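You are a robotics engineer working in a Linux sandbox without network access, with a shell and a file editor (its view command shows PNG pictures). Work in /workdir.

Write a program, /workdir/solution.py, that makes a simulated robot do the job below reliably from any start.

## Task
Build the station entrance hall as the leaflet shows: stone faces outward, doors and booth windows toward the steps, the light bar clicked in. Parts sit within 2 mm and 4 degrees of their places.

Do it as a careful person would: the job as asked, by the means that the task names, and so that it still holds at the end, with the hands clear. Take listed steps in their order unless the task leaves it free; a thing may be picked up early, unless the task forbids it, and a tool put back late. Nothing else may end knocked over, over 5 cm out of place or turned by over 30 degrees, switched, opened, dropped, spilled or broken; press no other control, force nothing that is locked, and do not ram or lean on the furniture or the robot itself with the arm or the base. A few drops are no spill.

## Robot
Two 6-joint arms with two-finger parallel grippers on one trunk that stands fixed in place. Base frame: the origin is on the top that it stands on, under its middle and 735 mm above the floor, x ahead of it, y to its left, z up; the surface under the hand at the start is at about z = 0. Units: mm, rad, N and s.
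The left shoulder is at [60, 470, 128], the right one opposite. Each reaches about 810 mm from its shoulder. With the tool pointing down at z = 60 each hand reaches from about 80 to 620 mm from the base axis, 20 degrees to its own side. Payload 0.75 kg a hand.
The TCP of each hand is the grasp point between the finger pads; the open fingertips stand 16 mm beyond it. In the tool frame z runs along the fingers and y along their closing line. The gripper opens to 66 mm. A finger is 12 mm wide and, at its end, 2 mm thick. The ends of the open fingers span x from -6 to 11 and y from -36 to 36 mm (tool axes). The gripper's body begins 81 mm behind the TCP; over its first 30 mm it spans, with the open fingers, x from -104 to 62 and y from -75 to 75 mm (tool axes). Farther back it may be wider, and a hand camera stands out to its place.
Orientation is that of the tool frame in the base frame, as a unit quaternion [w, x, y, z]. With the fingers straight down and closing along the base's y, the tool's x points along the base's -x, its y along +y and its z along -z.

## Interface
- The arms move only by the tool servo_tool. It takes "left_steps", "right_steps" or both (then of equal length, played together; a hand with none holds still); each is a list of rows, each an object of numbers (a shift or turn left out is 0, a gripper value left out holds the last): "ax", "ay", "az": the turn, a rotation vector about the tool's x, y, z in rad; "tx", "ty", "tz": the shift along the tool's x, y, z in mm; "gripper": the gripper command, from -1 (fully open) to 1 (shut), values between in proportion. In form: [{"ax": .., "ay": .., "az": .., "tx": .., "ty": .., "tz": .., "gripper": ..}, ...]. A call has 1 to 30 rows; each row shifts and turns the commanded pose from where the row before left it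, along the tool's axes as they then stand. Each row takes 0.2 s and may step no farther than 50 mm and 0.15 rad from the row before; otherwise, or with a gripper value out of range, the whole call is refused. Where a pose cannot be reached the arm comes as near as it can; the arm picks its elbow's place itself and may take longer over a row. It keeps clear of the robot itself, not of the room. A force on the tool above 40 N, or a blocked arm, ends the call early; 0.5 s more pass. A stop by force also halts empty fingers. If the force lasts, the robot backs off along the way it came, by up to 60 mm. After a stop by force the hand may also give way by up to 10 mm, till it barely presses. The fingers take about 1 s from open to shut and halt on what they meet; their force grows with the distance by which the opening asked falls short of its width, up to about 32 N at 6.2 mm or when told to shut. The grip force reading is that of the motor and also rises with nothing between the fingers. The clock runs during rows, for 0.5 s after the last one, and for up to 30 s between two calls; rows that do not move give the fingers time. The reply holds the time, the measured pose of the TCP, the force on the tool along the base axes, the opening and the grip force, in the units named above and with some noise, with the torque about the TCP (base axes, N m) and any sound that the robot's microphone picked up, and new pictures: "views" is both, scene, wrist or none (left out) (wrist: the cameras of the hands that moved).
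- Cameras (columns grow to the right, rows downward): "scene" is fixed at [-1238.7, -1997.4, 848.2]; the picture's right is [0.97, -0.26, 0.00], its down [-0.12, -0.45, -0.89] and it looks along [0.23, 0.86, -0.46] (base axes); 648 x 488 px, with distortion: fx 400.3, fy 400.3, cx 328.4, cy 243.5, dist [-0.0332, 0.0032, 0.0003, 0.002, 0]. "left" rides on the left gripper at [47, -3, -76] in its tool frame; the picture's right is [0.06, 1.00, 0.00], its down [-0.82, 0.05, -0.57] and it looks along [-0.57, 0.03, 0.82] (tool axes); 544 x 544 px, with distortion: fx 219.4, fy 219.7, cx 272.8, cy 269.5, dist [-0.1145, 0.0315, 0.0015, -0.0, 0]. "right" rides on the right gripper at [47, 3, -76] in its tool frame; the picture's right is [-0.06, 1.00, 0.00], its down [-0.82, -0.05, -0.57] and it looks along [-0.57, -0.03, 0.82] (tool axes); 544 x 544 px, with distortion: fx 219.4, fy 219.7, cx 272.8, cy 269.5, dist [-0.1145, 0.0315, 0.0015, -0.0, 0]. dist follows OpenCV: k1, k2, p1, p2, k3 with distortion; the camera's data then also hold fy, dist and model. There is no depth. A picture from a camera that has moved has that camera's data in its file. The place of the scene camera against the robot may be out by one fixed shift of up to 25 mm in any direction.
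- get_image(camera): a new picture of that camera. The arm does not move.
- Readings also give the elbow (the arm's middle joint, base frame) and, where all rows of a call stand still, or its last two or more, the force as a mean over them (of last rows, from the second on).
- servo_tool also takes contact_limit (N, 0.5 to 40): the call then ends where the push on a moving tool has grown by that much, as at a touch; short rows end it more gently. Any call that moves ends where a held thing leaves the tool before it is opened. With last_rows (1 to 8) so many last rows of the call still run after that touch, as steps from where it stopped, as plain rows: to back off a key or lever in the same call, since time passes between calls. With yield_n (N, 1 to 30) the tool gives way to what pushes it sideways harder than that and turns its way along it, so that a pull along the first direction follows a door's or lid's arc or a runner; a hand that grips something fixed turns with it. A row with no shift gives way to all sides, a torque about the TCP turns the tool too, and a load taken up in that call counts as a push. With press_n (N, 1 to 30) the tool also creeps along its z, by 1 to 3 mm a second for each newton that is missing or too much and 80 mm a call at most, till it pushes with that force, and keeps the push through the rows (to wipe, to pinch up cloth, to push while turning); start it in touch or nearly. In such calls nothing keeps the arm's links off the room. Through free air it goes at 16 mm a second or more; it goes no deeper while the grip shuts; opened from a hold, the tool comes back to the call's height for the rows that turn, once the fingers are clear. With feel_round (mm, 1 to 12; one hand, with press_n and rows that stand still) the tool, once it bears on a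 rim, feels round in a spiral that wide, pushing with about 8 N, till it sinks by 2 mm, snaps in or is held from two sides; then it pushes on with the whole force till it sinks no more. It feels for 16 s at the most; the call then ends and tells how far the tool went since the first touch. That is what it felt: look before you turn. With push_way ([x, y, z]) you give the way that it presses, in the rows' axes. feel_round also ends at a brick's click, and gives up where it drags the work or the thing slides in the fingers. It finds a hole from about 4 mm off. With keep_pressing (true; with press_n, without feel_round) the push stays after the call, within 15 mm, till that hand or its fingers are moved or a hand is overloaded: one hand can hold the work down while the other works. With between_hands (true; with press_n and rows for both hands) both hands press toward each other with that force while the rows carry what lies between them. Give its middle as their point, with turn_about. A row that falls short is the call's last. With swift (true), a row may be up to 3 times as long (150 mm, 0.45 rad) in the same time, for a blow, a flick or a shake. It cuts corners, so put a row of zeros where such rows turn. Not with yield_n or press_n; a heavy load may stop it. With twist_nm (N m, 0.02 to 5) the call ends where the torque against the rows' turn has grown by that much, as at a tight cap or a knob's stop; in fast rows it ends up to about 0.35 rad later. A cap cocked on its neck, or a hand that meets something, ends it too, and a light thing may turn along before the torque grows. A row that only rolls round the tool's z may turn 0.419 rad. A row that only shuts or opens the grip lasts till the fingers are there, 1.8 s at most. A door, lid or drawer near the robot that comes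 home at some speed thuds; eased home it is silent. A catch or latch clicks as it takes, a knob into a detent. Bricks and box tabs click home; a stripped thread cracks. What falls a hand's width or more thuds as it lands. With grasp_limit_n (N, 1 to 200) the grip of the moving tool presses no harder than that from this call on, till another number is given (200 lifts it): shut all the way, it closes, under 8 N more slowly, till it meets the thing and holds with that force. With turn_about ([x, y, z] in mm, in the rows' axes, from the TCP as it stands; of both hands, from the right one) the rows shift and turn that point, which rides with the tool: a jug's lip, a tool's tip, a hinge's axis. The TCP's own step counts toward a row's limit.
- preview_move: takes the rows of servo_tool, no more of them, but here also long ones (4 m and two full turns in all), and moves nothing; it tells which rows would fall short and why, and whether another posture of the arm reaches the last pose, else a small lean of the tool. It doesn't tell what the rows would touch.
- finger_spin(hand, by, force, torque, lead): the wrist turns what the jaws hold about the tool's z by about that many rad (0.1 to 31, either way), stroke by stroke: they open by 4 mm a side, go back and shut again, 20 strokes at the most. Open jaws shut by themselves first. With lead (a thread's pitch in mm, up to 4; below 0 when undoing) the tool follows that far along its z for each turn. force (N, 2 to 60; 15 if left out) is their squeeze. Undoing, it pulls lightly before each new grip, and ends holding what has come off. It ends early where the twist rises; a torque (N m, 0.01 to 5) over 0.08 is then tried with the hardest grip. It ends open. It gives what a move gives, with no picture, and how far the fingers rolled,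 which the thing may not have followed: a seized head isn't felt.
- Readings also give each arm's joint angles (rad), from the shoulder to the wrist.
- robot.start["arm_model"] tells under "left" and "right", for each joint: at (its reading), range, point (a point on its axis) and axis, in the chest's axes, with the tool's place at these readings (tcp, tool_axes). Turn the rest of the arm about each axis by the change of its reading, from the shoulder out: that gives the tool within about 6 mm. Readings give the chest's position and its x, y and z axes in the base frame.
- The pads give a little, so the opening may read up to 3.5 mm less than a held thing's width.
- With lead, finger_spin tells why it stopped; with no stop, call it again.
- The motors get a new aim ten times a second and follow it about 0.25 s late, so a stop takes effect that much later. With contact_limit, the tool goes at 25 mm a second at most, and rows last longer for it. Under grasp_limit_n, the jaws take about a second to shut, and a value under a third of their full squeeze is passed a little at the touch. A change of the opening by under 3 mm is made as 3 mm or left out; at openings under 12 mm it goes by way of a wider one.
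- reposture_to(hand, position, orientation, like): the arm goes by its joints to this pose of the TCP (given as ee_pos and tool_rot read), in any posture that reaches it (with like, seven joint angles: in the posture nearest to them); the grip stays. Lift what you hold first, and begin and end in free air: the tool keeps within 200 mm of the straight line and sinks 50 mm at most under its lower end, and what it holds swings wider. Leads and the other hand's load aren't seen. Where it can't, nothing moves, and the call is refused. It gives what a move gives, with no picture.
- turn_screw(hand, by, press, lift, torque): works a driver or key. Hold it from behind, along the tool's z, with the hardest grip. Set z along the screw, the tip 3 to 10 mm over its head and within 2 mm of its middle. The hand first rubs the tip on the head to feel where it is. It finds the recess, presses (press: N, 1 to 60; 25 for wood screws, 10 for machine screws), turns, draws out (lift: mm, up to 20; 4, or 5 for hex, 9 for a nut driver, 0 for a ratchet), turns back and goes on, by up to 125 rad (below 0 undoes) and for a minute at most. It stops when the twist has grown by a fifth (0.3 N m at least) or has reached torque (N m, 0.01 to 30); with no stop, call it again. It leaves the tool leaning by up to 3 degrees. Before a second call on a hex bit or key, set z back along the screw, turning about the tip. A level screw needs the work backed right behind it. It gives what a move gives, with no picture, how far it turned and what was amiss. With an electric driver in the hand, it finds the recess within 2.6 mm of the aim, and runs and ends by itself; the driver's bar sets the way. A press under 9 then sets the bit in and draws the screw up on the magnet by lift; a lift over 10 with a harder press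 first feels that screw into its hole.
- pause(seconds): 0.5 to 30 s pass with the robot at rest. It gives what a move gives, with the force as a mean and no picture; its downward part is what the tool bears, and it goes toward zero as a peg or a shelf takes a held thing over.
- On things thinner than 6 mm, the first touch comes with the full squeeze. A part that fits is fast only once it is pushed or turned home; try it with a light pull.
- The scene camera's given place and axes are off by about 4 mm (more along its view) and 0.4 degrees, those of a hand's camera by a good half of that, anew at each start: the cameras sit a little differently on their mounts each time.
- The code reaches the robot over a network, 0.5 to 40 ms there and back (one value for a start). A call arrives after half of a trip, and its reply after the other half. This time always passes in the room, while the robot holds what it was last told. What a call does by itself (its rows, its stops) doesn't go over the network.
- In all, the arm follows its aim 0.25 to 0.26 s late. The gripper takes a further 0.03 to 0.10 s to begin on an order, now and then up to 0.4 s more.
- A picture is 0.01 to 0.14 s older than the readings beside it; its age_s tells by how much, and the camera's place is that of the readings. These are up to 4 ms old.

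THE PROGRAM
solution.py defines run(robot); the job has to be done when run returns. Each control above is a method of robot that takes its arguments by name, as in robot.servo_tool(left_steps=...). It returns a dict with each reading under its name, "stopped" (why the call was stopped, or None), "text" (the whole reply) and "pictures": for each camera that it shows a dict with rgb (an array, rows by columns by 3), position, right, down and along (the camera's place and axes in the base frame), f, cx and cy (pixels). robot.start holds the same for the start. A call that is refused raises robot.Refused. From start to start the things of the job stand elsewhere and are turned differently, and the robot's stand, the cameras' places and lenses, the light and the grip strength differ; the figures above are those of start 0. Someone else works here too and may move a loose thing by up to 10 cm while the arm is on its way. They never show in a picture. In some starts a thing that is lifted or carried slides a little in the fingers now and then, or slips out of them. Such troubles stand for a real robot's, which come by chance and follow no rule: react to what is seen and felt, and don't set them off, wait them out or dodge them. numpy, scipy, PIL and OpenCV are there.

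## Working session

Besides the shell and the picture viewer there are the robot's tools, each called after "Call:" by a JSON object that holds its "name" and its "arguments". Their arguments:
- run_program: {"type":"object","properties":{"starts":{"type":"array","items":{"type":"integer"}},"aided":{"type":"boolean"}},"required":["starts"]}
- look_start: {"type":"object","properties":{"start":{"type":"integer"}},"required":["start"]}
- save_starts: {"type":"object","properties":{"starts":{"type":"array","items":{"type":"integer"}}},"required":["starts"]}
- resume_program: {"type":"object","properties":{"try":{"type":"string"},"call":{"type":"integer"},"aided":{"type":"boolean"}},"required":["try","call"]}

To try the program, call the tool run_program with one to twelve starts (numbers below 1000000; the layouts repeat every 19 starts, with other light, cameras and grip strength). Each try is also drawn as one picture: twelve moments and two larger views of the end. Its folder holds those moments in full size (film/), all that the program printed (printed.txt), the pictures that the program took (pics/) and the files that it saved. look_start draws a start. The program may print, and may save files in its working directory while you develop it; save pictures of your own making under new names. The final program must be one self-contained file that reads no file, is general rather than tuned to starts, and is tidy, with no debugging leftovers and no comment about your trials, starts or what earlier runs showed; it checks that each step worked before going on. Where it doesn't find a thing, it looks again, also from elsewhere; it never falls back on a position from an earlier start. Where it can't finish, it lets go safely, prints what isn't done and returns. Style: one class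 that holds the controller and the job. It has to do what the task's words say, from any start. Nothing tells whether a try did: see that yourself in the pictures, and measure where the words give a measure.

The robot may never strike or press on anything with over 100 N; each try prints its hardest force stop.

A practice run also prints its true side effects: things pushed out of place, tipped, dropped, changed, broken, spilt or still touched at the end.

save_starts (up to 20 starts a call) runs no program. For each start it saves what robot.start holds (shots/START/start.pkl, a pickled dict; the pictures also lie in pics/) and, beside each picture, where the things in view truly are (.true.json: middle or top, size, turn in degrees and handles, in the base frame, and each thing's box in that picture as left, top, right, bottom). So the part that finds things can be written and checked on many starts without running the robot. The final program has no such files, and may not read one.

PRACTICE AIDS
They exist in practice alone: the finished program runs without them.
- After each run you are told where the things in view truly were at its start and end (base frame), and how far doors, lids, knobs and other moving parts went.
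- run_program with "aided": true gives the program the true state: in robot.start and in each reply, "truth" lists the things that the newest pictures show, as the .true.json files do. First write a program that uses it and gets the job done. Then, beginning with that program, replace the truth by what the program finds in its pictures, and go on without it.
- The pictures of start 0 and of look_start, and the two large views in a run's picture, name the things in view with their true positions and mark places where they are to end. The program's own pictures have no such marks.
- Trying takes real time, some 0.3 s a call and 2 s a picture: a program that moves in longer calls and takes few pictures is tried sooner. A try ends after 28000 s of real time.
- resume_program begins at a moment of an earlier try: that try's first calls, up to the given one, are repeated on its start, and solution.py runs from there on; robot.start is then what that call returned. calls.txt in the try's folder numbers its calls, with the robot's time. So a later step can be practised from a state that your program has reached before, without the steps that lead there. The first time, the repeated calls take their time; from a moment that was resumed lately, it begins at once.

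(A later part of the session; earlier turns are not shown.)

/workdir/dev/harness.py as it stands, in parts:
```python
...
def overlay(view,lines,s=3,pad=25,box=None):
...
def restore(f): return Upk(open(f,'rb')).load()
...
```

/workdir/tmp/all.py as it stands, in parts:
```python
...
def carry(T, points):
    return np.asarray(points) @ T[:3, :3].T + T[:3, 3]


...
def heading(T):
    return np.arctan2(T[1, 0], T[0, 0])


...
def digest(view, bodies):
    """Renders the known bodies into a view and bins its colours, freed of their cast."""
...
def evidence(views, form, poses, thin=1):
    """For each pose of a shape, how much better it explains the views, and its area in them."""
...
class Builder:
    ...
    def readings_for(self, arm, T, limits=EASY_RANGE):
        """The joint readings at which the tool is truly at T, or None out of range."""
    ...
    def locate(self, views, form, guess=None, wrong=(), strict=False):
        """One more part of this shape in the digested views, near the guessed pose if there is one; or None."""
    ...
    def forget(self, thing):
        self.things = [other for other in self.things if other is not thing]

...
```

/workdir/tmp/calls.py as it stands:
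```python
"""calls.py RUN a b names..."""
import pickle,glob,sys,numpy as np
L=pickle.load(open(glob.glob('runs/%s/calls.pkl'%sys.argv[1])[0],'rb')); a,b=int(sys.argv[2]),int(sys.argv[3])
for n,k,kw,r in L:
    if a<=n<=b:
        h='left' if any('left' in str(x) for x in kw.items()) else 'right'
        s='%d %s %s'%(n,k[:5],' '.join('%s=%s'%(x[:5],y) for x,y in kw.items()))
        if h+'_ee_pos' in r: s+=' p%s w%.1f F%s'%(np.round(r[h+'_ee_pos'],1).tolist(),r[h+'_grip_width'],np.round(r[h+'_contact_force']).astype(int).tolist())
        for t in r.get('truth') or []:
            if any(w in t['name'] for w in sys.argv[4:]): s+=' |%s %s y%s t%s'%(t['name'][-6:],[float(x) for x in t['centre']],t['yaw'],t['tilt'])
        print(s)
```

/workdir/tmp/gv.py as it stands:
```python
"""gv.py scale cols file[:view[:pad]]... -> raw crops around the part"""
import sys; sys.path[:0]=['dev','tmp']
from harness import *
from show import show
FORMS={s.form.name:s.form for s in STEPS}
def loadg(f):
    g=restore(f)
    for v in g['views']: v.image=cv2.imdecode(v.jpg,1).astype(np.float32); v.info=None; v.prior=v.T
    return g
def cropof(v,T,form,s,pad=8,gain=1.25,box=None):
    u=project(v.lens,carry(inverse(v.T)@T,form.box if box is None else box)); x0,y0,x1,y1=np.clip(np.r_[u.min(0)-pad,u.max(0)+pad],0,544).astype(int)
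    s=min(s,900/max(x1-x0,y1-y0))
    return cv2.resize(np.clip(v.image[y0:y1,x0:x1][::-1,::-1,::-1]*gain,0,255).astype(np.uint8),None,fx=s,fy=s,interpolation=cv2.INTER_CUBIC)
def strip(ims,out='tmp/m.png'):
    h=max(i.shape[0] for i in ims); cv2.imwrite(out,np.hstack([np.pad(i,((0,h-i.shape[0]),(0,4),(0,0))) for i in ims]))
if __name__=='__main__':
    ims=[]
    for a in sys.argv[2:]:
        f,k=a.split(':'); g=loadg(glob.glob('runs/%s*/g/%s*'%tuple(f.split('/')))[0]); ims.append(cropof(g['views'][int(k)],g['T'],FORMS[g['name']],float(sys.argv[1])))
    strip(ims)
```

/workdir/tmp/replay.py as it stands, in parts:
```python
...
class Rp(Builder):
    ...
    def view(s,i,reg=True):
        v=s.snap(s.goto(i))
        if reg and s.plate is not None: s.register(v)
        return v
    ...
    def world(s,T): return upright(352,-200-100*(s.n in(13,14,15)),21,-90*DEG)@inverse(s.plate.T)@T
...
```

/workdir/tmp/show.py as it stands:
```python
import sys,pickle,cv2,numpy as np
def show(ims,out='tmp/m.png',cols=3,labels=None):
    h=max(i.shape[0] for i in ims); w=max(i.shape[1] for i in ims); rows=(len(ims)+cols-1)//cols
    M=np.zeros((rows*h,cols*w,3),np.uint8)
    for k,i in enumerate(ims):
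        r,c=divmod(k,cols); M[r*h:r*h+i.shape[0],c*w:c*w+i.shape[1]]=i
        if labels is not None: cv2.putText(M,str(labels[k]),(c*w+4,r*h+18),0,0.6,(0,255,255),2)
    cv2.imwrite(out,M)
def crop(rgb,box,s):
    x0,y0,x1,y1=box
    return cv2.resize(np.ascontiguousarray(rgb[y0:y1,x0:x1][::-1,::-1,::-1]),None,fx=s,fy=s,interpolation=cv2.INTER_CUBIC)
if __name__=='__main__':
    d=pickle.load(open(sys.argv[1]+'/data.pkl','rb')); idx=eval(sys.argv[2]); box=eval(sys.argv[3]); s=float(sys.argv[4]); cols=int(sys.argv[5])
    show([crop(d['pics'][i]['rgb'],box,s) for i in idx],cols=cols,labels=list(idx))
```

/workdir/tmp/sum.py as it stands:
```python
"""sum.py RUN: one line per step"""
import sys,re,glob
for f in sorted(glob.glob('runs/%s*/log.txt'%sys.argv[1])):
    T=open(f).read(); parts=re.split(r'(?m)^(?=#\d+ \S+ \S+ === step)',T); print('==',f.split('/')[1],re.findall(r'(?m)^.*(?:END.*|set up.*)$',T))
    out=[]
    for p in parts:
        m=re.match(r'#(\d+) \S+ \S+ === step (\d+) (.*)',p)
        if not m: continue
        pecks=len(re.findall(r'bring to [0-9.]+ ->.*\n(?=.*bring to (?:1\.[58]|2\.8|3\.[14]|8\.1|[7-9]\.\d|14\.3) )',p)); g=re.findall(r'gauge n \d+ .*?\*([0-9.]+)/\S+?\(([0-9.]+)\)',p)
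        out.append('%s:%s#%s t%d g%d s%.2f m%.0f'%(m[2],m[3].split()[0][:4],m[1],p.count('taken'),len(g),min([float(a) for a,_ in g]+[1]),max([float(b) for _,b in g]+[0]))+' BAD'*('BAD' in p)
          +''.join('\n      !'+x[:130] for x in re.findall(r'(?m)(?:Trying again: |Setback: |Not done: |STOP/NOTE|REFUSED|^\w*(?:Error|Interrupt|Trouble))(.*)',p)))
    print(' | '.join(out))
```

```bash
cd /workdir && ls runs | tail -30 && python tmp/sum.py 041
```

```text
034_start20
034_start23
034_start24
034_start26
034_start30
034_start32
034_start34
034_start35
034_start41
034_start56
035_start57
035_start58
035_start59
035_start60
035_start63
035_start65
035_start66
035_start67
035_start69
035_start71
041_start1052
041_start58
041_start59
041_start61
041_start62
041_start64
041_start65
041_start66
041_start67
041_start71
== 041_start1052 ['#55 94s c38 set up; missing []', '#969 1483s c336 END wall 2410 rss 319 MB']
99:way#55 t2 g2 s0.27 m2 | 99:way#110 t0 g0 s1.00 m0 | 0:benc#110 t1 g4 s0.49 m0 | 1:benc#147 t1 g4 s0.51 m1 | 2:boot#195 t1 g4 s0.71 m2 | 3:wind#234 t1 g4 s0.79 m1 | 4:side#272 t1 g4 s0.70 m1 | 5:side#307 t1 g4 s0.66 m1 | 6:door#346 t1 g4 s0.67 m1 | 7:colu#383 t1 g5 s0.53 m1 | 8:colu#427 t1 g5 s0.48 m2 | 9:colu#472 t1 g4 s0.52 m1 | 10:colu#510 t1 g4 s0.53 m1 | 11:colu#547 t1 g5 s0.55 m2 | 12:colu#593 t1 g8 s0.74 m1 | 13:ceil#658 t1 g4 s0.77 m1 | 14:ligh#698 t1 g5 s0.89 m1
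      ! None | heard: snap | 15:roof#747 t1 g4 s0.86 m4 | 16:turr#787 t1 g5 s0.64 m1 | 17:dome#830 t1 g4 s0.56 m1 | 98:fina#881 t2 g6 s0.82 m1 | 98:fina#954 t0 g0 s1.00 m0
== 041_start58 ['#60 97s c32 set up; missing []', '#1074 1555s c376 END wall 2695 rss 314 MB']
99:way#60 t1 g1 s0.84 m2 | 99:way#93 t0 g0 s1.00 m0 | 0:benc#93 t1 g4 s0.64 m0 | 1:benc#132 t3 g6 s0.59 m3
      !no grip was found for the bench. | 2:boot#236 t1 g4 s0.78 m1 | 3:wind#276 t1 g4 s0.73 m2 | 4:side#315 t1 g5 s0.71 m1 | 5:side#360 t1 g4 s0.65 m3 | 6:door#394 t1 g9 s0.73 m3 | 7:colu#468 t1 g4 s0.64 m3 | 8:colu#503 t1 g4 s0.51 m1 | 9:colu#539 t1 g4 s0.55 m1 | 10:colu#577 t1 g4 s0.54 m1 | 11:colu#615 t1 g4 s0.59 m1 | 12:colu#653 t1 g4 s0.64 m1 | 13:ceil#691 t1 g8 s0.77 m1 | 14:ligh#747 t1 g5 s0.90 m1
      ! None | heard: snap | 15:roof#795 t1 g23 s0.76 m8 | 16:turr#942 t1 g5 s0.74 m2 | 17:dome#986 t1 g4 s0.72 m1 | 98:fina#1029 t1 g1 s0.82 m1
== 041_start59 ['#55 96s c40 set up; missing []', '#949 1421s c342 END wall 2403 rss 289 MB']
99:way#55 t0 g0 s1.00 m0
      !the light bar is no longer where it was. | 99:way#69 t1 g1 s0.89 m1 | 0:benc#100 t1 g4 s0.66 m1 | 1:benc#138 t1 g4 s0.75 m1 | 2:boot#179 t1 g5 s0.73 m2 | 3:wind#230 t1 g5 s0.79 m5 | 4:side#278 t1 g4 s0.69 m9 | 5:side#316 t1 g4 s0.67 m3 | 6:door#354 t1 g7 s0.68 m2 | 7:colu#413 t1 g5 s0.65 m2 | 8:colu#457 t1 g4 s0.54 m1 | 9:colu#498 t1 g4 s0.57 m1 | 10:colu#535 t1 g5 s0.57 m2 | 11:colu#579 t1 g5 s0.59 m2 | 12:colu#624 t1 g4 s0.64 m1 | 13:ceil#662 t1 g8 s0.79 m1 | 14:ligh#720 t1 g5 s0.91 m1
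      ! None | heard: snap | 15:roof#768 t1 g4 s0.87 m0 | 16:turr#809 t1 g7 s0.81 m1 | 17:dome#859 t1 g4 s0.75 m1 | 98:fina#900 t1 g2 s0.84 m1
== 041_start61 ['#57 101s c43 set up; missing []', '#909 1376s c310 END wall 2188 rss 313 MB']
99:way#57 t3 g3 s0.58 m2 | 99:way#134 t0 g0 s1.00 m0 | 0:benc#135 t1 g4 s0.52 m0 | 1:benc#174 t1 g4 s0.56 m2 | 2:boot#215 t1 g5 s0.67 m2 | 3:wind#265 t1 g4 s0.79 m3 | 4:side#304 t1 g4 s0.75 m1 | 5:side#340 t1 g4 s0.65 m1 | 6:door#376 t1 g4 s0.79 m1 | 7:colu#414 t1 g4 s0.62 m2 | 8:colu#448 t1 g4 s0.49 m1 | 9:colu#486 t1 g4 s0.54 m1 | 10:colu#519 t1 g5 s0.53 m2 | 11:colu#563 t1 g4 s0.52 m1 | 12:colu#603 t1 g4 s0.71 m2 | 13:ceil#639 t1 g4 s0.76 m0 | 14:ligh#680 t1 g4 s0.89 m1
      ! None | heard: snap | 15:roof#724 t1 g4 s0.86 m1
      !the roof is no longer where it was. | 16:turr#778 t1 g4 s0.72 m2 | 17:dome#820 t1 g4 s0.75 m1 | 98:fina#866 t1 g1 s0.81 m2
== 041_start62 ['#57 90s c33 set up; missing []', '#927 1366s c331 END wall 2346 rss 291 MB']
99:way#57 t1 g1 s0.90 m1 | 99:way#86 t0 g0 s1.00 m0 | 0:benc#86 t1 g4 s0.56 m2 | 1:benc#125 t1 g4 s0.64 m1 | 2:boot#169 t1 g4 s0.72 m3 | 3:wind#209 t1 g4 s0.75 m2 | 4:side#251 t1 g5 s0.65 m1 | 5:side#294 t1 g4 s0.58 m1 | 6:door#329 t1 g4 s0.66 m1 | 7:colu#365 t1 g4 s0.60 m2 | 8:colu#400 t1 g4 s0.49 m1 | 9:colu#440 t1 g4 s0.50 m2 | 10:colu#475 t1 g4 s0.55 m1 | 11:colu#514 t1 g5 s0.49 m1 | 12:colu#560 t1 g6 s0.63 m5 | 13:ceil#612 t1 g8 s0.79 m4
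      !the hand does not come to rest at the ceiling frame. | 14:ligh#691 t1 g4 s0.89 m1
      ! None | heard: snap | 15:roof#738 t1 g8 s0.85 m6 | 16:turr#791 t1 g4 s0.71 m4 | 17:dome#835 t1 g4 s0.68 m2 | 98:fina#875 t1 g3 s0.78 m2
== 041_start64 ['#55 98s c41 set up; missing []', '#956 1446s c322 END wall 2315 rss 311 MB']
99:way#55 t2 g2 s0.67 m1 | 99:way#106 t0 g0 s1.00 m0 | 0:benc#106 t1 g5 s0.51 m1 | 1:benc#153 t1 g4 s0.50 m3 | 2:boot#207 t1 g4 s0.68 m1 | 3:wind#248 t1 g4 s0.76 m1 | 4:side#284 t1 g5 s0.65 m1 | 5:side#330 t1 g4 s0.58 m1 | 6:door#366 t1 g6 s0.63 m2 | 7:colu#419 t1 g4 s0.52 m2 | 8:colu#457 t1 g4 s0.44 m1 | 9:colu#494 t1 g6 s0.50 m3 | 10:colu#546 t1 g4 s0.51 m1 | 11:colu#587 t1 g4 s0.46 m1 | 12:colu#627 t1 g4 s0.58 m1 | 13:ceil#666 t1 g4 s0.74 m1 | 14:ligh#707 t1 g5 s0.88 m1
      ! None | heard: snap | 15:roof#758 t1 g4 s0.83 m2 | 16:turr#801 t1 g7 s0.68 m1 | 17:dome#850 t1 g4 s0.55 m1 | 98:fina#904 t1 g2 s0.83 m1
== 041_start65 ['#57 100s c41 set up; missing []', '#1078 1598s c358 END wall 2554 rss 391 MB']
99:way#57 t0 g0 s1.00 m0 | 99:way#59 t0 g0 s1.00 m0 | 0:benc#59 t1 g4 s0.79 m1 | 1:benc#103 t3 g6 s0.64 m1 | 2:boot#196 t1 g4 s0.78 m1 | 3:wind#236 t1 g4 s0.80 m1 | 4:side#276 t1 g6 s0.73 m1 | 5:side#329 t1 g5 s0.66 m1
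      ! None | right hand out of reach, approached as far as the arm can: row 2 (row 2: joint 3 at its end (1 is at the shoulder); short 
      !the arm fell short. | 6:door#395 t1 g5 s0.72 m3 | 7:colu#442 t1 g7 s0.65 m3 | 8:colu#500 t1 g7 s0.53 m1 | 9:colu#559 t1 g4 s0.60 m1 | 10:colu#595 t1 g4 s0.59 m1 | 11:colu#632 t1 g5 s0.55 m3 | 12:colu#683 t1 g7 s0.63 m2 | 13:ceil#747 t1 g6 s0.79 m2 | 14:ligh#801 t1 g6 s0.89 m2
      ! None | heard: snap | 15:roof#853 t1 g6 s0.85 m1 | 16:turr#899 t2 g5 s0.73 m1
      !the turret is no longer where it was. | 17:dome#984 t1 g4 s0.72 m1 | 98:fina#1028 t1 g2 s0.81 m2
== 041_start66 ['#57 100s c52 set up; missing []', '#1149 2268s c842 END wall 3173 rss 228 MB']
99:way#57 t0 g0 s1.00 m0 | 99:way#59 t0 g0 s1.00 m0 | 0:benc#59 t1 g4 s0.52 m1 | 1:benc#96 t0 g0 s1.00 m0
      !the bench is not in sight.
      !the bench is not in sight.
      !the bench is not in sight.
      !the bench is not in sight.
      !the bench is not in sight.
      !the bench is not in sight.
      !the bench is not in sight.
      !the bench is not in sight.
      !the bench is not in sight.
      !: too many setbacks
== 041_start67 ['#55 94s c39 set up; missing []', '#981 1433s c342 END wall 2400 rss 311 MB']
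99:way#55 t2 g2 s0.65 m1 | 99:way#108 t0 g0 s1.00 m0 | 0:benc#109 t1 g4 s0.63 m2 | 1:benc#151 t1 g4 s0.58 m0 | 2:boot#192 t1 g4 s0.65 m2 | 3:wind#232 t1 g5 s0.77 m3 | 4:side#282 t1 g4 s0.64 m1 | 5:side#318 t1 g8 s0.59 m3 | 6:door#382 t1 g4 s0.70 m1 | 7:colu#418 t1 g9 s0.56 m2 | 8:colu#492 t1 g5 s0.49 m2 | 9:colu#539 t1 g6 s0.51 m2 | 10:colu#589 t1 g5 s0.53 m2 | 11:colu#631 t1 g4 s0.45 m1 | 12:colu#666 t1 g5 s0.58 m4 | 13:ceil#707 t1 g5 s0.78 m1 | 14:ligh#753 t1 g4 s0.89 m1
      ! None | heard: snap | 15:roof#798 t1 g5 s0.84 m1 | 16:turr#844 t1 g5 s0.78 m2 | 17:dome#887 t1 g4 s0.73 m0 | 98:fina#930 t1 g2 s0.86 m3
== 041_start71 ['#57 101s c51 set up; missing []', '#1008 1529s c368 END wall 2575 rss 401 MB']
99:way#57 t2 g2 s0.64 m1 | 99:way#116 t0 g0 s1.00 m0 | 0:benc#117 t1 g5 s0.52 m0 | 1:benc#162 t1 g4 s0.54 m1 | 2:boot#202 t1 g4 s0.72 m1 | 3:wind#243 t1 g7 s0.76 m3 | 4:side#298 t1 g6 s0.66 m3 | 5:side#349 t1 g4 s0.65 m1 | 6:door#390 t1 g4 s0.73 m2 | 7:colu#426 t1 g4 s0.55 m1 | 8:colu#466 t1 g5 s0.45 m2 | 9:colu#510 t1 g4 s0.47 m1 | 10:colu#545 t1 g4 s0.47 m1 | 11:colu#582 t1 g7 s0.45 m3 | 12:colu#645 t1 g4 s0.56 m2 | 13:ceil#686 t1 g8 s0.74 m1 | 14:ligh#737 t1 g4 s0.88 m0
      ! None | heard: snap | 15:roof#782 t1 g8 s0.82 m2 | 16:turr#836 t2 g9 s0.65 m2 | 17:dome#921 t1 g4 s0.70 m1 | 98:fina#963 t1 g1 s0.77 m1
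```

```bash
cd /workdir && head -70 runs/041_start66/log.txt | cut -c1-220; ls runs/041_start66 | head -30; ls runs/041_start66/pics | wc -l
```

```text
#57 100s c52 set up; missing []
    roof          merit 0.95 share 0.70 at (457.1 -493.7 31.2) yaw 2.1 tilt 0.0 truth [ 457. -493.   31.] 2 0
    window wall   merit 0.74 share 0.67 at (404.3 35.3 59.4) yaw -89.9 tilt 0.0 truth [405.  35.  59.] -90 0
    door wall     merit 0.80 share 0.78 at (349.5 35.6 59.2) yaw -89.9 tilt 0.0 truth [350.  35.  59.] -90 0
    ceiling frame merit 1.01 share 0.77 at (274.7 -435.5 20.4) yaw -89.9 tilt 0.0 truth [ 275. -435.   20.] -90 0
    side wall     merit 0.87 share 0.79 at (294.3 -14.3 59.6) yaw -89.8 tilt 0.0 truth [295. -15.  59.] -90 0
    side wall     merit 0.71 share 0.00 at (294.2 85.7 59.4) yaw -89.5 tilt 0.0 truth [295.  85.  59.] -90 0
    light bar     merit 0.79 share 0.77 at (183.0 -147.6 10.8) yaw 13.2 tilt 93.1
    turret        merit 0.73 share 0.53 at (467.8 -27.6 30.9) yaw 30.7 tilt 0.0 truth [467. -29.  31.] -60 0
    booth         merit 0.73 share 0.00 at (158.1 -9.6 15.7) yaw -153.2 tilt 87.2 truth [159. -10.  16.] -165 88
    column        merit 0.76 share 0.73 at (234.4 -24.2 62.7) yaw -90.0 tilt 0.0 truth [235. -25.  62.] -90 0
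    column        merit 0.78 share 0.51 at (234.3 16.0 62.5) yaw -90.3 tilt 0.0 truth [235.  15.  62.] -90 0
    column        merit 0.74 share 0.00 at (234.3 56.1 62.5) yaw -89.2 tilt 0.0 truth [235.  55.  62.] -90 0
    column        merit 0.83 share 0.61 at (234.3 -64.2 62.4) yaw -89.7 tilt 0.0 truth [235. -65.  62.] -90 0
    column        merit 0.69 share 0.00 at (234.4 96.2 62.4) yaw -91.1 tilt 0.0 truth [235.  95.  62.] -90 0
    column        merit 0.66 share 0.00 at (234.4 136.2 62.2) yaw -88.9 tilt 0.0 truth [235. 135.  62.] -90 0
    dome          merit 0.88 share 0.79 at (157.3 -275.5 15.1) yaw -177.9 tilt 0.0
    bench         merit 0.62 share 0.00 at (194.6 53.8 16.8) yaw -159.7 tilt 0.0 truth [196.  52.  18.] 21 0
    bench         merit 0.76 share 0.65 at (108.3 -238.8 8.2) yaw -152.5 tilt 0.0 truth [ 110. -238.    9.] -152 0
    right joints [ 0.28 -0.35  0.51 -1.9   0.11 -0.37] base [-15.3 14.3 -0.2 | -0.3 0.5 -1.2] eye [-1.4 1.6 1.0 | -0.3 0.2 -0.0] sd [0.4 0.4 1.1 | 0.1 0.1 0.3]
    left joints [-0.41 -0.68  0.02  0.95 -0.62  1.15] base [3.8 11.3 -1.1 | 0.0 0.5 -1.2] eye [0.3 1.7 2.4 | -0.2 0.2 -0.0] sd [1.6 1.2 1.4 | 0.2 0.2 0.3]
#57 100s c52 === step 99 way
#59 106s c58 === step 99 way
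#59 106s c58 === step 0 bench
#65 120s c61 inspect bench merit 0.70 share 0.63 front 0.0 at (108.3 -238.4 10.0) yaw -152.2 tilt 0.0 truth [ 110. -238.    9.] -152 0
#65 120s c62 take right bench point [ 0  0 10] axis [1. 0. 0.] cost 0.0 tool z [ 0.  0. -1.] x [ 0.44 -0.9   0.  ]
#69 131s c62   refine share 0.69 n 59 [-0.2 0.0 -0.8 | 0.0 0.0 0.1]
#71 132s c62   refine share 0.56 n 77 [-0.1 -0.4 -0.3 | 0.0 0.0 -0.2]
#73 134s c62   taken opening 34.2 [-0.4 -0.0 -1.0 | 0.0 -0.1 -0.0]
#78 146s c63   watch from [-90. 216. 153.] 2
#80 146s c64   gauge n 70 *0.52/2.8(0.9) 0.52/2.9(1.0) 0.48/2.9(2.5) change [-0.8 -0.3 -0.0 | 0.2 0.3 0.1] cams 1.9/0.88 0.9/0.85
           at (368.7 -240.6 49.5) yaw -89.6 tilt 1.5 truth [ 369. -241.   50.] -90 2 goal [-1.4 3.6 25.1 | 0.4 1.4 0.4]
#81 148s c64   bring to 11.0 -> [-1.1 1.6 7.7 | 0.2 0.4 -0.3] F [ 0.9 -0.2  1. ]
#82 149s c64   bring to 9.0 -> [0.4 0.1 8.1 | -0.0 -0.3 0.1] F [ 2.6  2.5 -1.4]
#84 149s c65   gauge n 68 *0.53/2.9(0.7) 0.37/2.0(9.1) 0.47/3.0(5.8) change [-0.3 -0.4 -0.6 | 0.2 0.0 0.2] cams 0.4/0.87 0.2/0.85
           at (369.8 -243.9 31.8) yaw -89.9 tilt 0.2 truth [ 371. -244.   33.] -90 1 goal [-0.1 0.2 7.3 | -0.0 -0.2 0.1]
#85 151s c65   bring to 3.5 -> [-0.5 0.9 2.8 | 0.2 -0.0 -0.0] F [-1.9 -0.9  5. ]
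#86 152s c65   bring to 1.8 -> [-0.5 0.7 2.5 | 0.1 -0.0 0.1] F [-2.1 -0.1  6.8]
#87 153s c65   bring to 0.0 -> [-0.1 0.3 -1.1 | -0.0 0.0 0.1] F [-1.1 -0.4  4.3]
#89 155s c65   press False (0.0 0.0 -0.1)F11 (-0.3 0.0 0.5)F-1
#91 155s c67   gauge n 68 *0.57/3.0(0.5) 0.57/3.0(0.6) 0.53/3.1(2.6) change [-0.3 -0.3 -0.4 | 0.2 0.4 0.2] cams 0.5/0.85 0.2/0.85
           at (368.9 -243.8 23.8) yaw -90.0 tilt 0.6 truth [ 371. -244.   25.] -90 1 goal [-1.1 0.3 -0.7 | -0.2 0.5 0.0]
#96 160s c68   gauge n 84 *0.65/2.6(0.4) 0.66/2.7(0.5) 0.59/2.7(1.8) change [-0.4 0.1 -0.2 | -0.0 0.2 -0.1] cams 0.6/0.87 0.2/0.85
           at (369.6 -244.0 24.3) yaw -90.1 tilt 0.2 truth [ 370. -244.   25.] -90 0 goal [-0.4 0.1 -0.2 | -0.0 0.2 -0.1]
#96 160s c68 === step 1 bench
#108 192s c74 inspect bench NONE
#181 341s c121 inspect bench NONE
Setback: the bench is not in sight.
Setback: the bench is not in sight.
Setback: the bench is not in sight.
Setback: the bench is not in sight.
Setback: the bench is not in sight.
Setback: the bench is not in sight.
Setback: the bench is not in sight.
Setback: the bench is not in sight.
Setback: the bench is not in sight.
harness.Trouble: the bench is not in sight
Traceback (most recent call last):
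  File "/workdir/dev/harness.py", line 117, in counted
    try: return task(*a)
                ~~~~^^^^
  File "/workdir/runs/041_start66/all.py", line 1874, in install
    place = self.fetch(self.loose(step.form))
                       ~~~~~~~~~~^^^^^^^^^^^
  File "/workdir/runs/041_start66/all.py", line 1426, in loose
    raise Trouble(f'the {form.name} is not in sight')
harness.Trouble: the bench is not in sight

During handling of the above exception, another exception occurred:

all.py
calls.pkl
calls.txt
ck_59.pkl
ck_74.pkl
ck_96.pkl
film
film.png
g
log.txt
o
pics
printed.txt
solution.py
668
```

```bash
cd /workdir && cat tmp/seq.py tmp/ids.py tmp/replay.py; ls runs/041_start66/pics | head -60
```

```text
"""seq.py RUN side first last n [x y z half]: crops around a world point (by the given camera data)"""
import sys,glob,os,json,cv2,numpy as np
sys.path.insert(0,'/workdir/dev')
run,side,a,z,n=sys.argv[1],sys.argv[2],*map(int,sys.argv[3:6])
p=np.array(list(map(float,sys.argv[6:9]))) if len(sys.argv)>6 else np.array([352,-200,60.]); half=float(sys.argv[9]) if len(sys.argv)>9 else 150
F=sorted(glob.glob(f'/workdir/runs/{run}/pics/*{side}*.png'),key=lambda f:int(os.path.basename(f).split('_')[0]))
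F=[f for f in F if a<=int(os.path.basename(f).split('_')[0])<=z and 'scene' not in f]
out=[]
for f in F:
    j=json.load(open(f[:-3]+'json')); R=np.c_[j['right'],j['down'],j['along']]; P=(p-j['position'])@R
    if P[2]<30: continue
    r=(P[0]**2+P[1]**2)/P[2]**2; g=1-.1145*r+.0315*r*r; u=219.4*P[:2]/P[2]*g+[272.8,269.5]
    if not(20<u[0]<524 and 10<u[1]<380): continue
    out.append((f,u,min(max(half*219/np.linalg.norm(P),30),250)))
if len(out)>n: out=[out[int(i)] for i in np.linspace(0,len(out)-1,n)]
cols=6 if len(out)>12 else 4 if len(out)>6 else 3; S=1280//cols; ims=[]
for f,u,h in out:
    im=cv2.imread(f); s=S/2/h; im=cv2.warpAffine(im,np.array([[-s,0,S/2+s*u[0]],[0,-s,S/2+s*u[1]]]),(S,S),flags=cv2.INTER_CUBIC)
    cv2.putText(im,os.path.basename(f)[:-4],(2,14),0,.5,(0,255,255),1); ims.append(im)
ims+=[ims[0]*0]*(-len(ims)%cols)
cv2.imwrite('/workdir/tmp/m.png',np.vstack([np.hstack(ims[k:k+cols]) for k in range(0,len(ims),cols)]))
"""ids.py RUN cols scale ids... (whole upper part of the pictures)"""
import sys,glob,cv2,numpy as np
run,cols,s=sys.argv[1],int(sys.argv[2]),float(sys.argv[3]); ims=[]
for i in sys.argv[4:]:
    f=glob.glob('/workdir/runs/%s/pics/%03d_*.png'%(run,int(i)))[0]; im=cv2.imread(f)[40:340,122:422][::-1,::-1]; im=cv2.resize(im,None,fx=s,fy=s,interpolation=cv2.INTER_CUBIC)
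    cv2.putText(im,f.split('/')[-1][:-4],(2,14),0,.5,(0,255,255),1); ims.append(im)
ims+=[ims[0]*0]*(-len(ims)%cols)
cv2.imwrite('/workdir/tmp/m.png',np.vstack([np.hstack(ims[k:k+cols]) for k in range(0,len(ims),cols)]))
"""offline state from the pictures of an unaided run"""
from gv import *
import json
class Rp(Builder):
    def __init__(s,run):
        s.run=run; n=int(run.split('start')[-1]); s.n=n%19; s.start=pickle.load(open(f'shots/{s.n}/start.pkl','rb')); Builder.__init__(s,s)
        s.files={int(os.path.basename(f).split('_')[0]):f for f in glob.glob(f'runs/{run}/pics/*.png') if not os.path.basename(f).startswith('000')}
        for a in s.arms: a.q=s.readings_for(a,HOMES[a.name])
    def get_image(s,camera): return {'pictures':{camera:{'rgb':cv2.imread(s.cur)[...,::-1].copy()}}}
    def goto(s,i):
        f=s.cur=s.files[i]; arm=s.right if 'right' in f else s.left; j=json.load(open(f[:-3]+'json'))
        u,_,v=np.linalg.svd(np.c_[j['right'],j['down'],j['along']]); T=frame(j['position'],u@v)@inverse(arm.mount)
        arm.q=next(q for k in range(9) for q in [joints_of(arm.name,shifted(T,inward(arm.name,T)*k*.5))] if q is not None); return arm
    def view(s,i,reg=True):
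        v=s.snap(s.goto(i))
        if reg and s.plate is not None: s.register(v)
        return v
    def begin(s,n=17):
        I=sorted(s.files)[:n]; assert s.find_plate(s.view(I[0])); s.views=[]
        for i in I[1:]:
            if 'left' in s.files[i] and not s.things: s.take_in(s.views); s.right.q=s.readings_for(s.right,HOMES['right'])
            s.views.append(s.view(i))
        s.keep_out=[]
    def world(s,T): return upright(352,-200-100*(s.n in(13,14,15)),21,-90*DEG)@inverse(s.plate.T)@T
    def list(s):
        for t in s.things: T=s.world(t.T); print('  %-13s merit %.2f share %.2f'%(t.shape.name,getattr(t,'merit',0),t.share),carry(T,t.shape.middle).round(1),'yaw %.0f tilt %.0f'%(heading(T)/DEG,np.arccos(min(T[2,2],1))/DEG))
        print('  missing',[f.name for f in s.missing()])
000_left.json
000_left.png
000_right.json
000_right.png
000_scene.json
000_scene.png
006_right.json
006_right.png
009_right.json
009_right.png
015_right.json
015_right.png
019_right.json
019_right.png
023_right.json
023_right.png
026_right.json
026_right.png
030_right.json
030_right.png
033_right.json
033_right.png
037_right.json
037_right.png
040_right.json
040_right.png
044_right.json
044_right.png
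047_right.json
047_right.png
051_right.json
051_right.png
054_right.json
054_right.png
061_left.json
061_left.png
064_left.json
064_left.png
068_left.json
068_left.png
075_right.json
075_right.png
079_right.json
079_right.png
084_right.json
084_right.png
086_right.json
086_right.png
095_right.json
095_right.png
096_left.json
096_left.png
1000_left.json
1000_left.png
1005_right.json
1005_right.png
1008_right.json
1008_right.png
100_right.json
100_right.png
```

```bash
cd /workdir && python tmp/seq.py 041_start66 _ 0 260 24 196 52 18 60; python tmp/calls.py 041_start66 96 112 bench
```

```text
96 get_i camer=left | bench [370.0, -244.0, 25.0] y-90.0 t0
97 previ left_=22 | bench [370.0, -244.0, 25.0] y-90.0 t0
98 servo left_=22 p[240.6, 392.6, 260.1] w66.1 F[2, 0, 2] | bench [370.0, -244.0, 25.0] y-90.0 t0
99 previ right=20 | bench [370.0, -244.0, 25.0] y-90.0 t0
100 servo right=30 p[315.2, -401.1, 228.5] w47.1 F[2, 1, 1] | bench [370.0, -244.0, 25.0] y-90.0 t0
101 servo right=9 p[278.7, -433.5, 257.8] w47.1 F[2, 1, 2] | bench [370.0, -244.0, 25.0] y-90.0 t0
102 previ left_=25 | bench [370.0, -244.0, 25.0] y-90.0 t0
103 servo left_=28 p[194.4, 61.5, 83.1] w66.1 F[0, -1, 1] | bench [370.0, -244.0, 25.0] y-90.0 t0
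104 get_i camer=left | bench [196.0, 52.0, 18.0] y21.0 t0 | bench [370.0, -244.0, 25.0] y-90.0 t0
105 previ left_=27 | bench [196.0, 52.0, 18.0] y21.0 t0 | bench [370.0, -244.0, 25.0] y-90.0 t0
106 servo left_=30 p[188.9, 62.2, 149.5] w66.1 F[-2, 5, -1] | bench [196.0, 52.0, 18.0] y21.0 t0 | bench [370.0, -244.0, 25.0] y-90.0 t0
107 servo left_=8 p[188.5, 60.9, 122.2] w66.1 F[0, 0, 2] | bench [196.0, 52.0, 18.0] y21.0 t0 | bench [370.0, -244.0, 25.0] y-90.0 t0
108 get_i camer=left | bench [196.0, 52.0, 18.0] y21.0 t0 | bench [370.0, -244.0, 25.0] y-90.0 t0
109 previ left_=22 | bench [196.0, 52.0, 18.0] y21.0 t0 | bench [370.0, -244.0, 25.0] y-90.0 t0
110 servo left_=30 p[253.7, 338.4, 250.2] w66.1 F[2, -1, 1] | bench [196.0, 52.0, 18.0] y21.0 t0 | bench [370.0, -244.0, 25.0] y-90.0 t0
111 servo left_=8 p[240.2, 391.6, 258.5] w66.1 F[1, 0, 1] | bench [196.0, 52.0, 18.0] y21.0 t0 | bench [370.0, -244.0, 25.0] y-90.0 t0
112 previ right=5 | bench [196.0, 52.0, 18.0] y21.0 t0 | bench [370.0, -244.0, 25.0] y-90.0 t0
```

View /workdir/tmp/m.png

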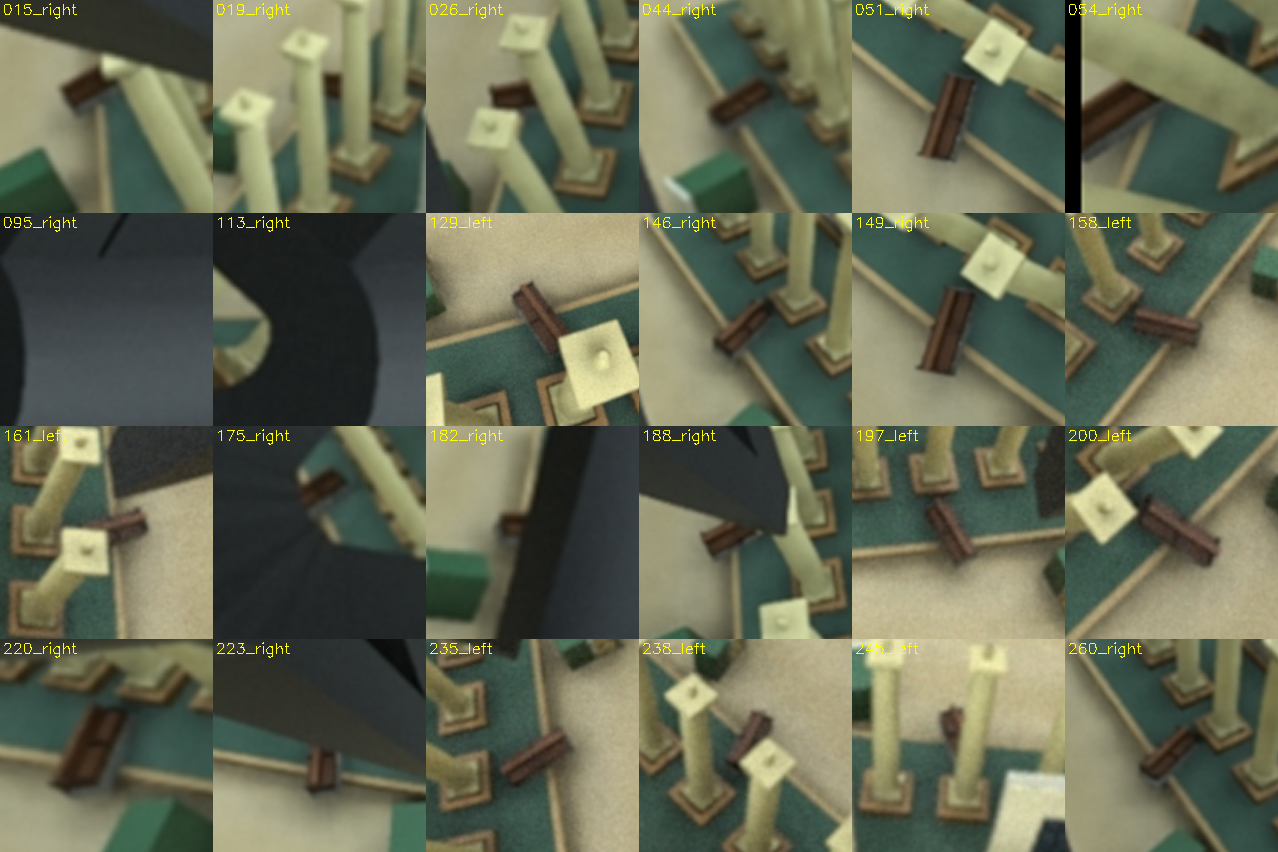

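```bash
cd /workdir && cat tmp/r.sh; cat tmp/gv.py | head -30; cat > tmp/t2.py <<'EOF'
from replay import *
s=Rp('041_start66')
st=restore('runs/041_start66/ck_96.pkl'); vars(s).update(st); s.right,s.left=s.arms
print({a.name:np.median(a.greens,0) for a in s.arms})
s.right.q=s.readings_for(s.right,HOMES['right'])
for ids in ((104,108),):
    s.left.opening=66
    V=[s.view(i) for i in ids]
    print([(v.share,v.count) for v in V])
    thing=[t for t in s.things if t.shape is BENCH and not t.done][0]; s.forget(thing)
    for v in V: digest(v,s.scenery+s.things)
    ap=s.appraise
    def appraise(views,form,T):
        t=ap(views,form,T); g,a=evidence(views,form,t.T[None]); W=s.world(t.T)
        print('  merit %.2f share %.2f n %d gain %.0f area %.0f'%(t.merit,t.share,t.count,g[0],a[0]),carry(W,form.middle).round(1),'yaw %.0f tilt %.0f'%(heading(W)/DEG,np.arccos(min(W[2,2],1))/DEG)); 
        if not hasattr(s,'first'):
            s.first=1; cv2.imwrite('tmp/m.png',np.hstack([cv2.resize(overlay(v,LAST[2],6),(600,600)) for v in LAST[0]]))
        return t
    s.appraise=appraise
    f=s.locate(V,BENCH,thing.T)
EOF
bash tmp/r.sh t2
```

```text
#!/bin/bash
cd /workdir; f=$1; shift; python -c "
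import sys; sys.path[:0]=['dev','tmp']; sys.argv=sys.argv[0:]; exec(open('tmp/$f.py').read())" "$@"
"""gv.py scale cols file[:view[:pad]]... -> raw crops around the part"""
import sys; sys.path[:0]=['dev','tmp']
from harness import *
from show import show
FORMS={s.form.name:s.form for s in STEPS}
def loadg(f):
    g=restore(f)
    for v in g['views']: v.image=cv2.imdecode(v.jpg,1).astype(np.float32); v.info=None; v.prior=v.T
    return g
def cropof(v,T,form,s,pad=8,gain=1.25,box=None):
    u=project(v.lens,carry(inverse(v.T)@T,form.box if box is None else box)); x0,y0,x1,y1=np.clip(np.r_[u.min(0)-pad,u.max(0)+pad],0,544).astype(int)
    s=min(s,900/max(x1-x0,y1-y0))
    return cv2.resize(np.clip(v.image[y0:y1,x0:x1][::-1,::-1,::-1]*gain,0,255).astype(np.uint8),None,fx=s,fy=s,interpolation=cv2.INTER_CUBIC)
def strip(ims,out='tmp/m.png'):
    h=max(i.shape[0] for i in ims); cv2.imwrite(out,np.hstack([np.pad(i,((0,h-i.shape[0]),(0,4),(0,0))) for i in ims]))
if __name__=='__main__':
    ims=[]
    for a in sys.argv[2:]:
        f,k=a.split(':'); g=loadg(glob.glob('runs/%s*/g/%s*'%tuple(f.split('/')))[0]); ims.append(cropof(g['views'][int(k)],g['T'],FORMS[g['name']],float(sys.argv[1])))
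    strip(ims)
{'right': array([ 74. , 109. ,  98.5]), 'left': array([ 76.5, 104. ,  91. ])}Traceback (most recent call last):
  File "<string>", line 2, in <module>
    import sys; sys.path[:0]=['dev','tmp']; sys.argv=sys.argv[0:]; exec(open('tmp/t2.py').read())
                                                                   ~~~~^^^^^^^^^^^^^^^^^^^^^^^^^^
  File "<string>", line 8, in <module>
  File "/workdir/tmp/replay.py", line 15, in view
    v=s.snap(s.goto(i))
             ~~~~~~^^^
  File "/workdir/tmp/replay.py", line 11, in goto
    f=s.cur=s.files[i]; arm=s.right if 'right' in f else s.left; j=json.load(open(f[:-3]+'json'))
            ~~~~~~~^^^
KeyError: 104
```

View /workdir/tmp/m.png

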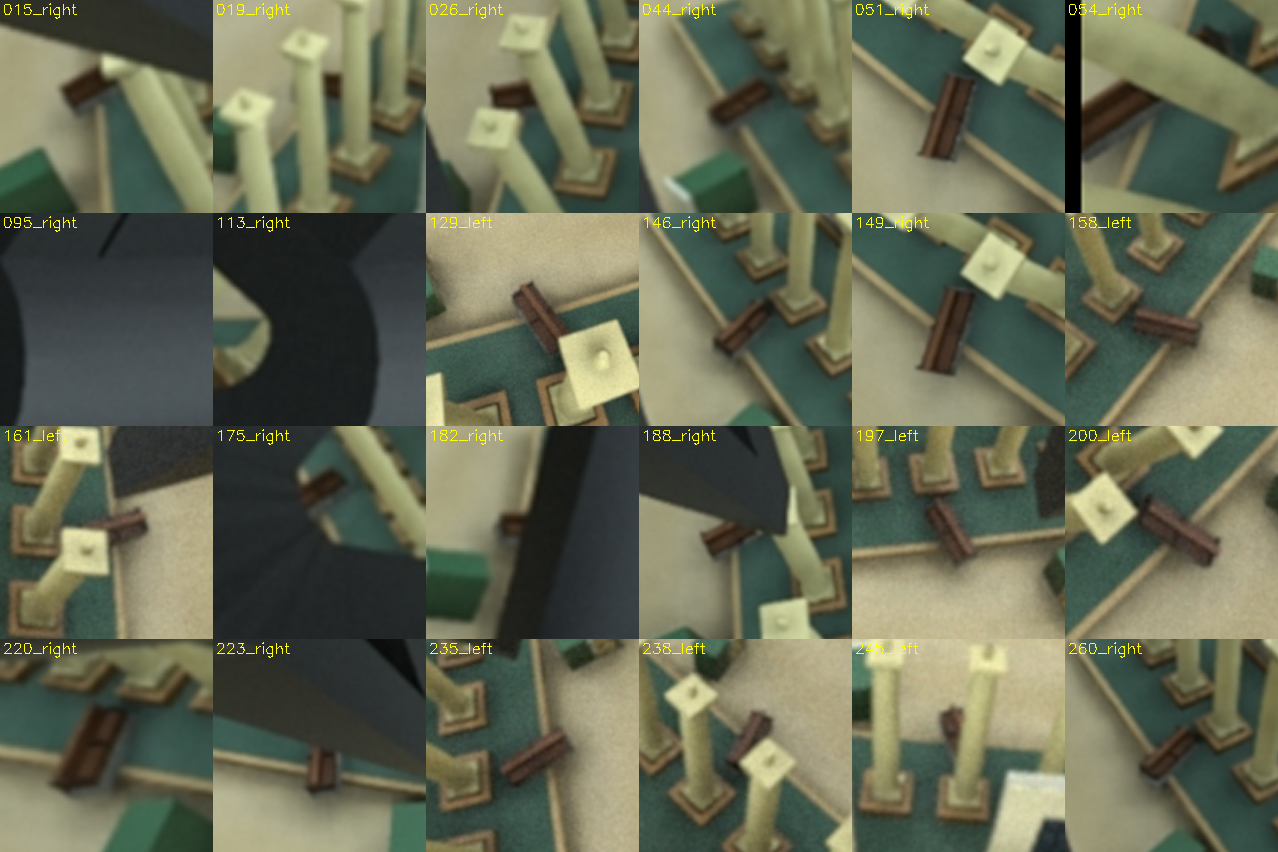

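```bash
cd /workdir && ls runs/041_start66/pics/*.png | xargs -n1 basename | sort -n | awk -F_ '$1>95 && $1<175' | tr '\n' ' '; sed -n 95,115p runs/041_start66/calls.txt | cut -c1-120
```

```text
096_left.png 100_right.png 101_left.png 107_right.png 108_left.png 113_right.png 114_left.png 124_left.png 129_left.png 136_right.png 139_right.png 142_right.png 146_right.png 149_right.png 152_right.png 158_left.png 161_left.png 165_left.png 169_left.png 95 159.6 s get_image
96 159.6 s get_image
97 160.9 s preview_move
98 165.8 s servo_tool
99 165.9 s preview_move
100 172.5 s servo_tool
101 174.8 s servo_tool
102 175.4 s preview_move
103 181.6 s servo_tool
104 181.6 s get_image
105 182.8 s preview_move
106 189.3 s servo_tool
107 191.5 s servo_tool
108 191.5 s get_image
109 196.2 s preview_move
110 202.7 s servo_tool
111 204.9 s servo_tool
112 204.9 s preview_move
113 206.5 s servo_tool
114 206.5 s get_image
115 206.8 s preview_move
```

```bash
cd /workdir && sed -i 's/(104,108)/(124,129)/' tmp/t2.py && bash tmp/r.sh t2
```

```text
{'right': array([ 74. , 109. ,  98.5]), 'left': array([ 76.5, 104. ,  91. ])}
[(np.float64(0.5866701811204705), np.float64(527.2641812558725)), (np.float64(0.6827539982499184), np.float64(303.5015185441664))]
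  merit 0.43 share 0.40 n 89 gain 2979 area 2400 [195.4  53.   18.2] yaw -160 tilt 0
  merit 0.44 share 0.40 n 89 gain 2954 area 2402 [195.4  52.9  18.3] yaw -160 tilt 0
  merit 0.37 share 0.41 n 78 gain 2979 area 2409 [195.3  52.8  18.5] yaw 20 tilt 0
  merit 0.00 share 0.19 n 83 gain 604 area 2601 [195.8  54.5  14.9] yaw -164 tilt 98
  merit 0.00 share 0.33 n 78 gain -1596 area 2443 [197.4  52.8  16.7] yaw 20 tilt 172
  merit 0.00 share 0.29 n 68 gain 379 area 2374 [200.3  51.7  28.6] yaw 24 tilt 53
```

View /workdir/tmp/m.png

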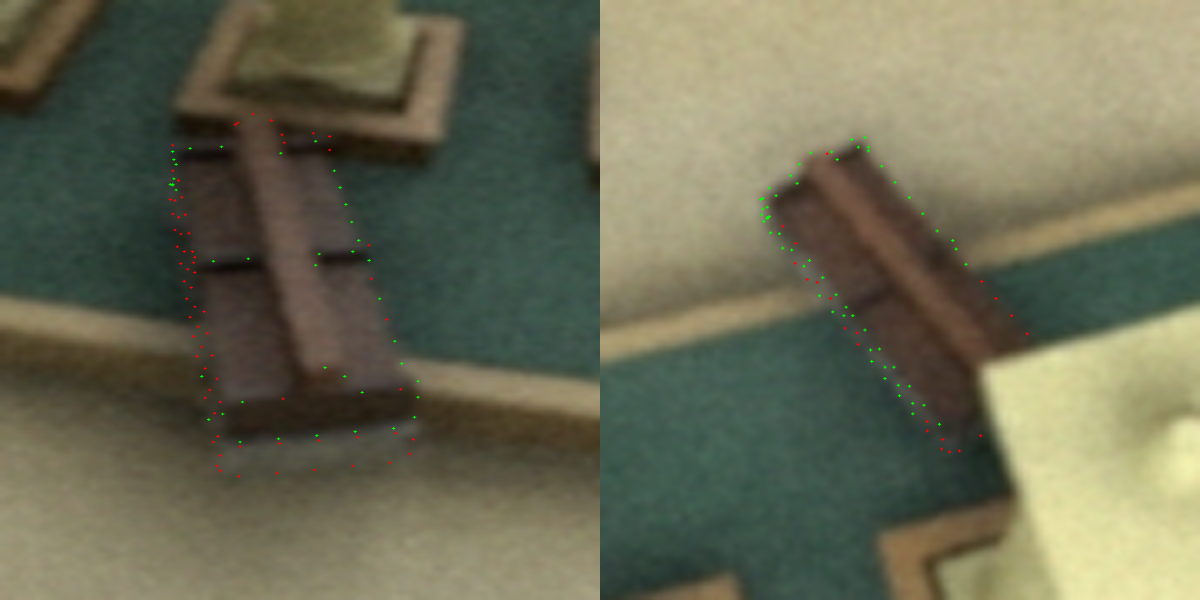

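```bash
cd /workdir && grep -c "inspect" runs/03[0-4]*/log.txt runs/041*/log.txt | awk -F: '{s+=$2} END {print s}'; grep "inspect.*NONE" runs/03[0-4]*/log.txt runs/041*/log.txt | cut -c1-120; grep -h "inspect" runs/034*/log.txt runs/041*/log.txt | grep -v NONE | awk '{for(i=1;i<=NF;i++) if($i=="merit") print $(i+1), $5,$6, ($NF=="BAD"?"BAD":"")}' | sort -n | head -30; grep "inspect.*BAD" runs/03[14]*/log.txt runs/041*/log.txt | cut -c1-220
```

```text
469
runs/030_start10/log.txt:#658 970s c253 inspect light bar NONE
runs/030_start10/log.txt:#680 1016s c270 inspect light bar NONE
runs/032_start1/log.txt:#292 475s c114 inspect window wall NONE
runs/032_start13/log.txt:#382 489s c122 inspect side wall NONE
runs/032_start13/log.txt:#420 565s c157 inspect side wall NONE
runs/032_start13/log.txt:#448 628s c187 inspect side wall NONE
runs/032_start13/log.txt:#523 796s c269 inspect side wall NONE
runs/032_start13/log.txt:#541 836s c289 inspect side wall NONE
runs/032_start13/log.txt:#569 898s c317 inspect side wall NONE
runs/032_start13/log.txt:#644 1067s c401 inspect side wall NONE
runs/032_start13/log.txt:#662 1106s c420 inspect side wall NONE
runs/032_start13/log.txt:#770 1356s c548 inspect side wall NONE
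runs/032_start13/log.txt:#866 1569s c653 inspect side wall NONE
runs/032_start13/log.txt:#884 1608s c671 inspect side wall NONE
runs/032_start13/log.txt:#912 1663s c693 inspect side wall NONE
runs/032_start13/log.txt:#964 1795s c763 inspect side wall NONE
runs/032_start15/log.txt:#425 645s c139 inspect side wall NONE
runs/032_start15/log.txt:#489 780s c193 inspect side wall NONE
runs/032_start15/log.txt:#529 882s c246 inspect side wall NONE
runs/032_start16/log.txt:#329 443s c108 inspect bench NONE
runs/032_start16/log.txt:#401 578s c159 inspect bench NONE
runs/032_start16/log.txt:#437 652s c185 inspect bench NONE
runs/032_start16/log.txt:#491 747s c222 inspect bench NONE
runs/032_start16/log.txt:#509 779s c237 inspect bench NONE
runs/032_start16/log.txt:#535 822s c251 inspect bench NONE
runs/032_start16/log.txt:#721 1165s c378 inspect bench NONE
runs/032_start16/log.txt:#739 1203s c392 inspect bench NONE
runs/032_start4/log.txt:#397 571s c123 inspect side wall NONE
runs/032_start4/log.txt:#423 618s c140 inspect side wall NONE
runs/032_start4/log.txt:#476 755s c203 inspect side wall NONE
runs/032_start4/log.txt:#516 837s c241 inspect side wall NONE
runs/032_start4/log.txt:#627 1095s c361 inspect side wall NONE
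runs/032_start4/log.txt:#738 1346s c478 inspect side wall NONE
runs/032_start4/log.txt:#848 1594s c590 inspect side wall NONE
runs/032_start7/log.txt:#317 443s c101 inspect bench NONE
runs/032_start7/log.txt:#343 488s c115 inspect bench NONE
runs/032_start7/log.txt:#361 527s c130 inspect bench NONE
runs/032_start7/log.txt:#387 574s c143 inspect bench NONE
runs/032_start7/log.txt:#409 618s c157 inspect bench NONE
runs/032_start7/log.txt:#433 660s c173 inspect bench NONE
runs/032_start7/log.txt:#456 710s c190 inspect bench NONE
runs/032_start7/log.txt:#514 817s c228 inspect bench NONE
runs/032_start7/log.txt:#536 858s c241 inspect bench NONE
runs/032_start7/log.txt:#562 903s c259 inspect bench NONE
runs/032_start7/log.txt:#582 946s c275 inspect bench NONE
runs/032_start7/log.txt:#620 1020s c302 inspect bench NONE
runs/032_start7/log.txt:#659 1083s c319 inspect bench NONE
runs/032_start7/log.txt:#701 1158s c341 inspect bench NONE
runs/032_start7/log.txt:#726 1203s c354 inspect bench NONE
runs/032_start7/log.txt:#748 1248s c367 inspect bench NONE
runs/032_start7/log.txt:#772 1286s c380 inspect bench NONE
runs/032_start7/log.txt:#795 1330s c392 inspect bench NONE
runs/041_start66/log.txt:#108 192s c74 inspect bench NONE
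runs/041_start66/log.txt:#181 341s c121 inspect bench NONE
0.51 bench merit 
0.53 dome merit 
0.56 bench merit 
0.56 bench merit BAD
0.62 bench merit 
0.63 bench merit 
0.64 bench merit 
0.64 dome merit 
0.64 turret merit 
0.65 bench merit 
0.66 dome merit 
0.67 bench merit 
0.67 bench merit 
0.67 dome merit 
0.68 bench merit 
0.69 bench merit 
0.69 bench merit 
0.70 bench merit 
0.70 bench merit 
0.71 dome merit 
0.72 bench merit 
0.72 dome merit 
0.73 bench merit 
0.73 bench merit 
0.73 dome merit 
0.73 turret merit 
0.74 bench merit 
0.74 dome merit 
0.74 dome merit 
0.75 bench merit 
runs/034_start20/log.txt:#142 251s c68 inspect bench merit 0.56 share 0.60 at (449.6 47.3 10.8) yaw -147.1 tilt 0.0 truth [451.  42.  18.] -148 0 BAD
runs/034_start30/log.txt:#175 267s c68 inspect booth merit 0.98 share 0.87 at (148.8 -129.8 17.5) yaw -58.4 tilt 0.0 truth [ 150. -131.   18.] 122 0 BAD
```

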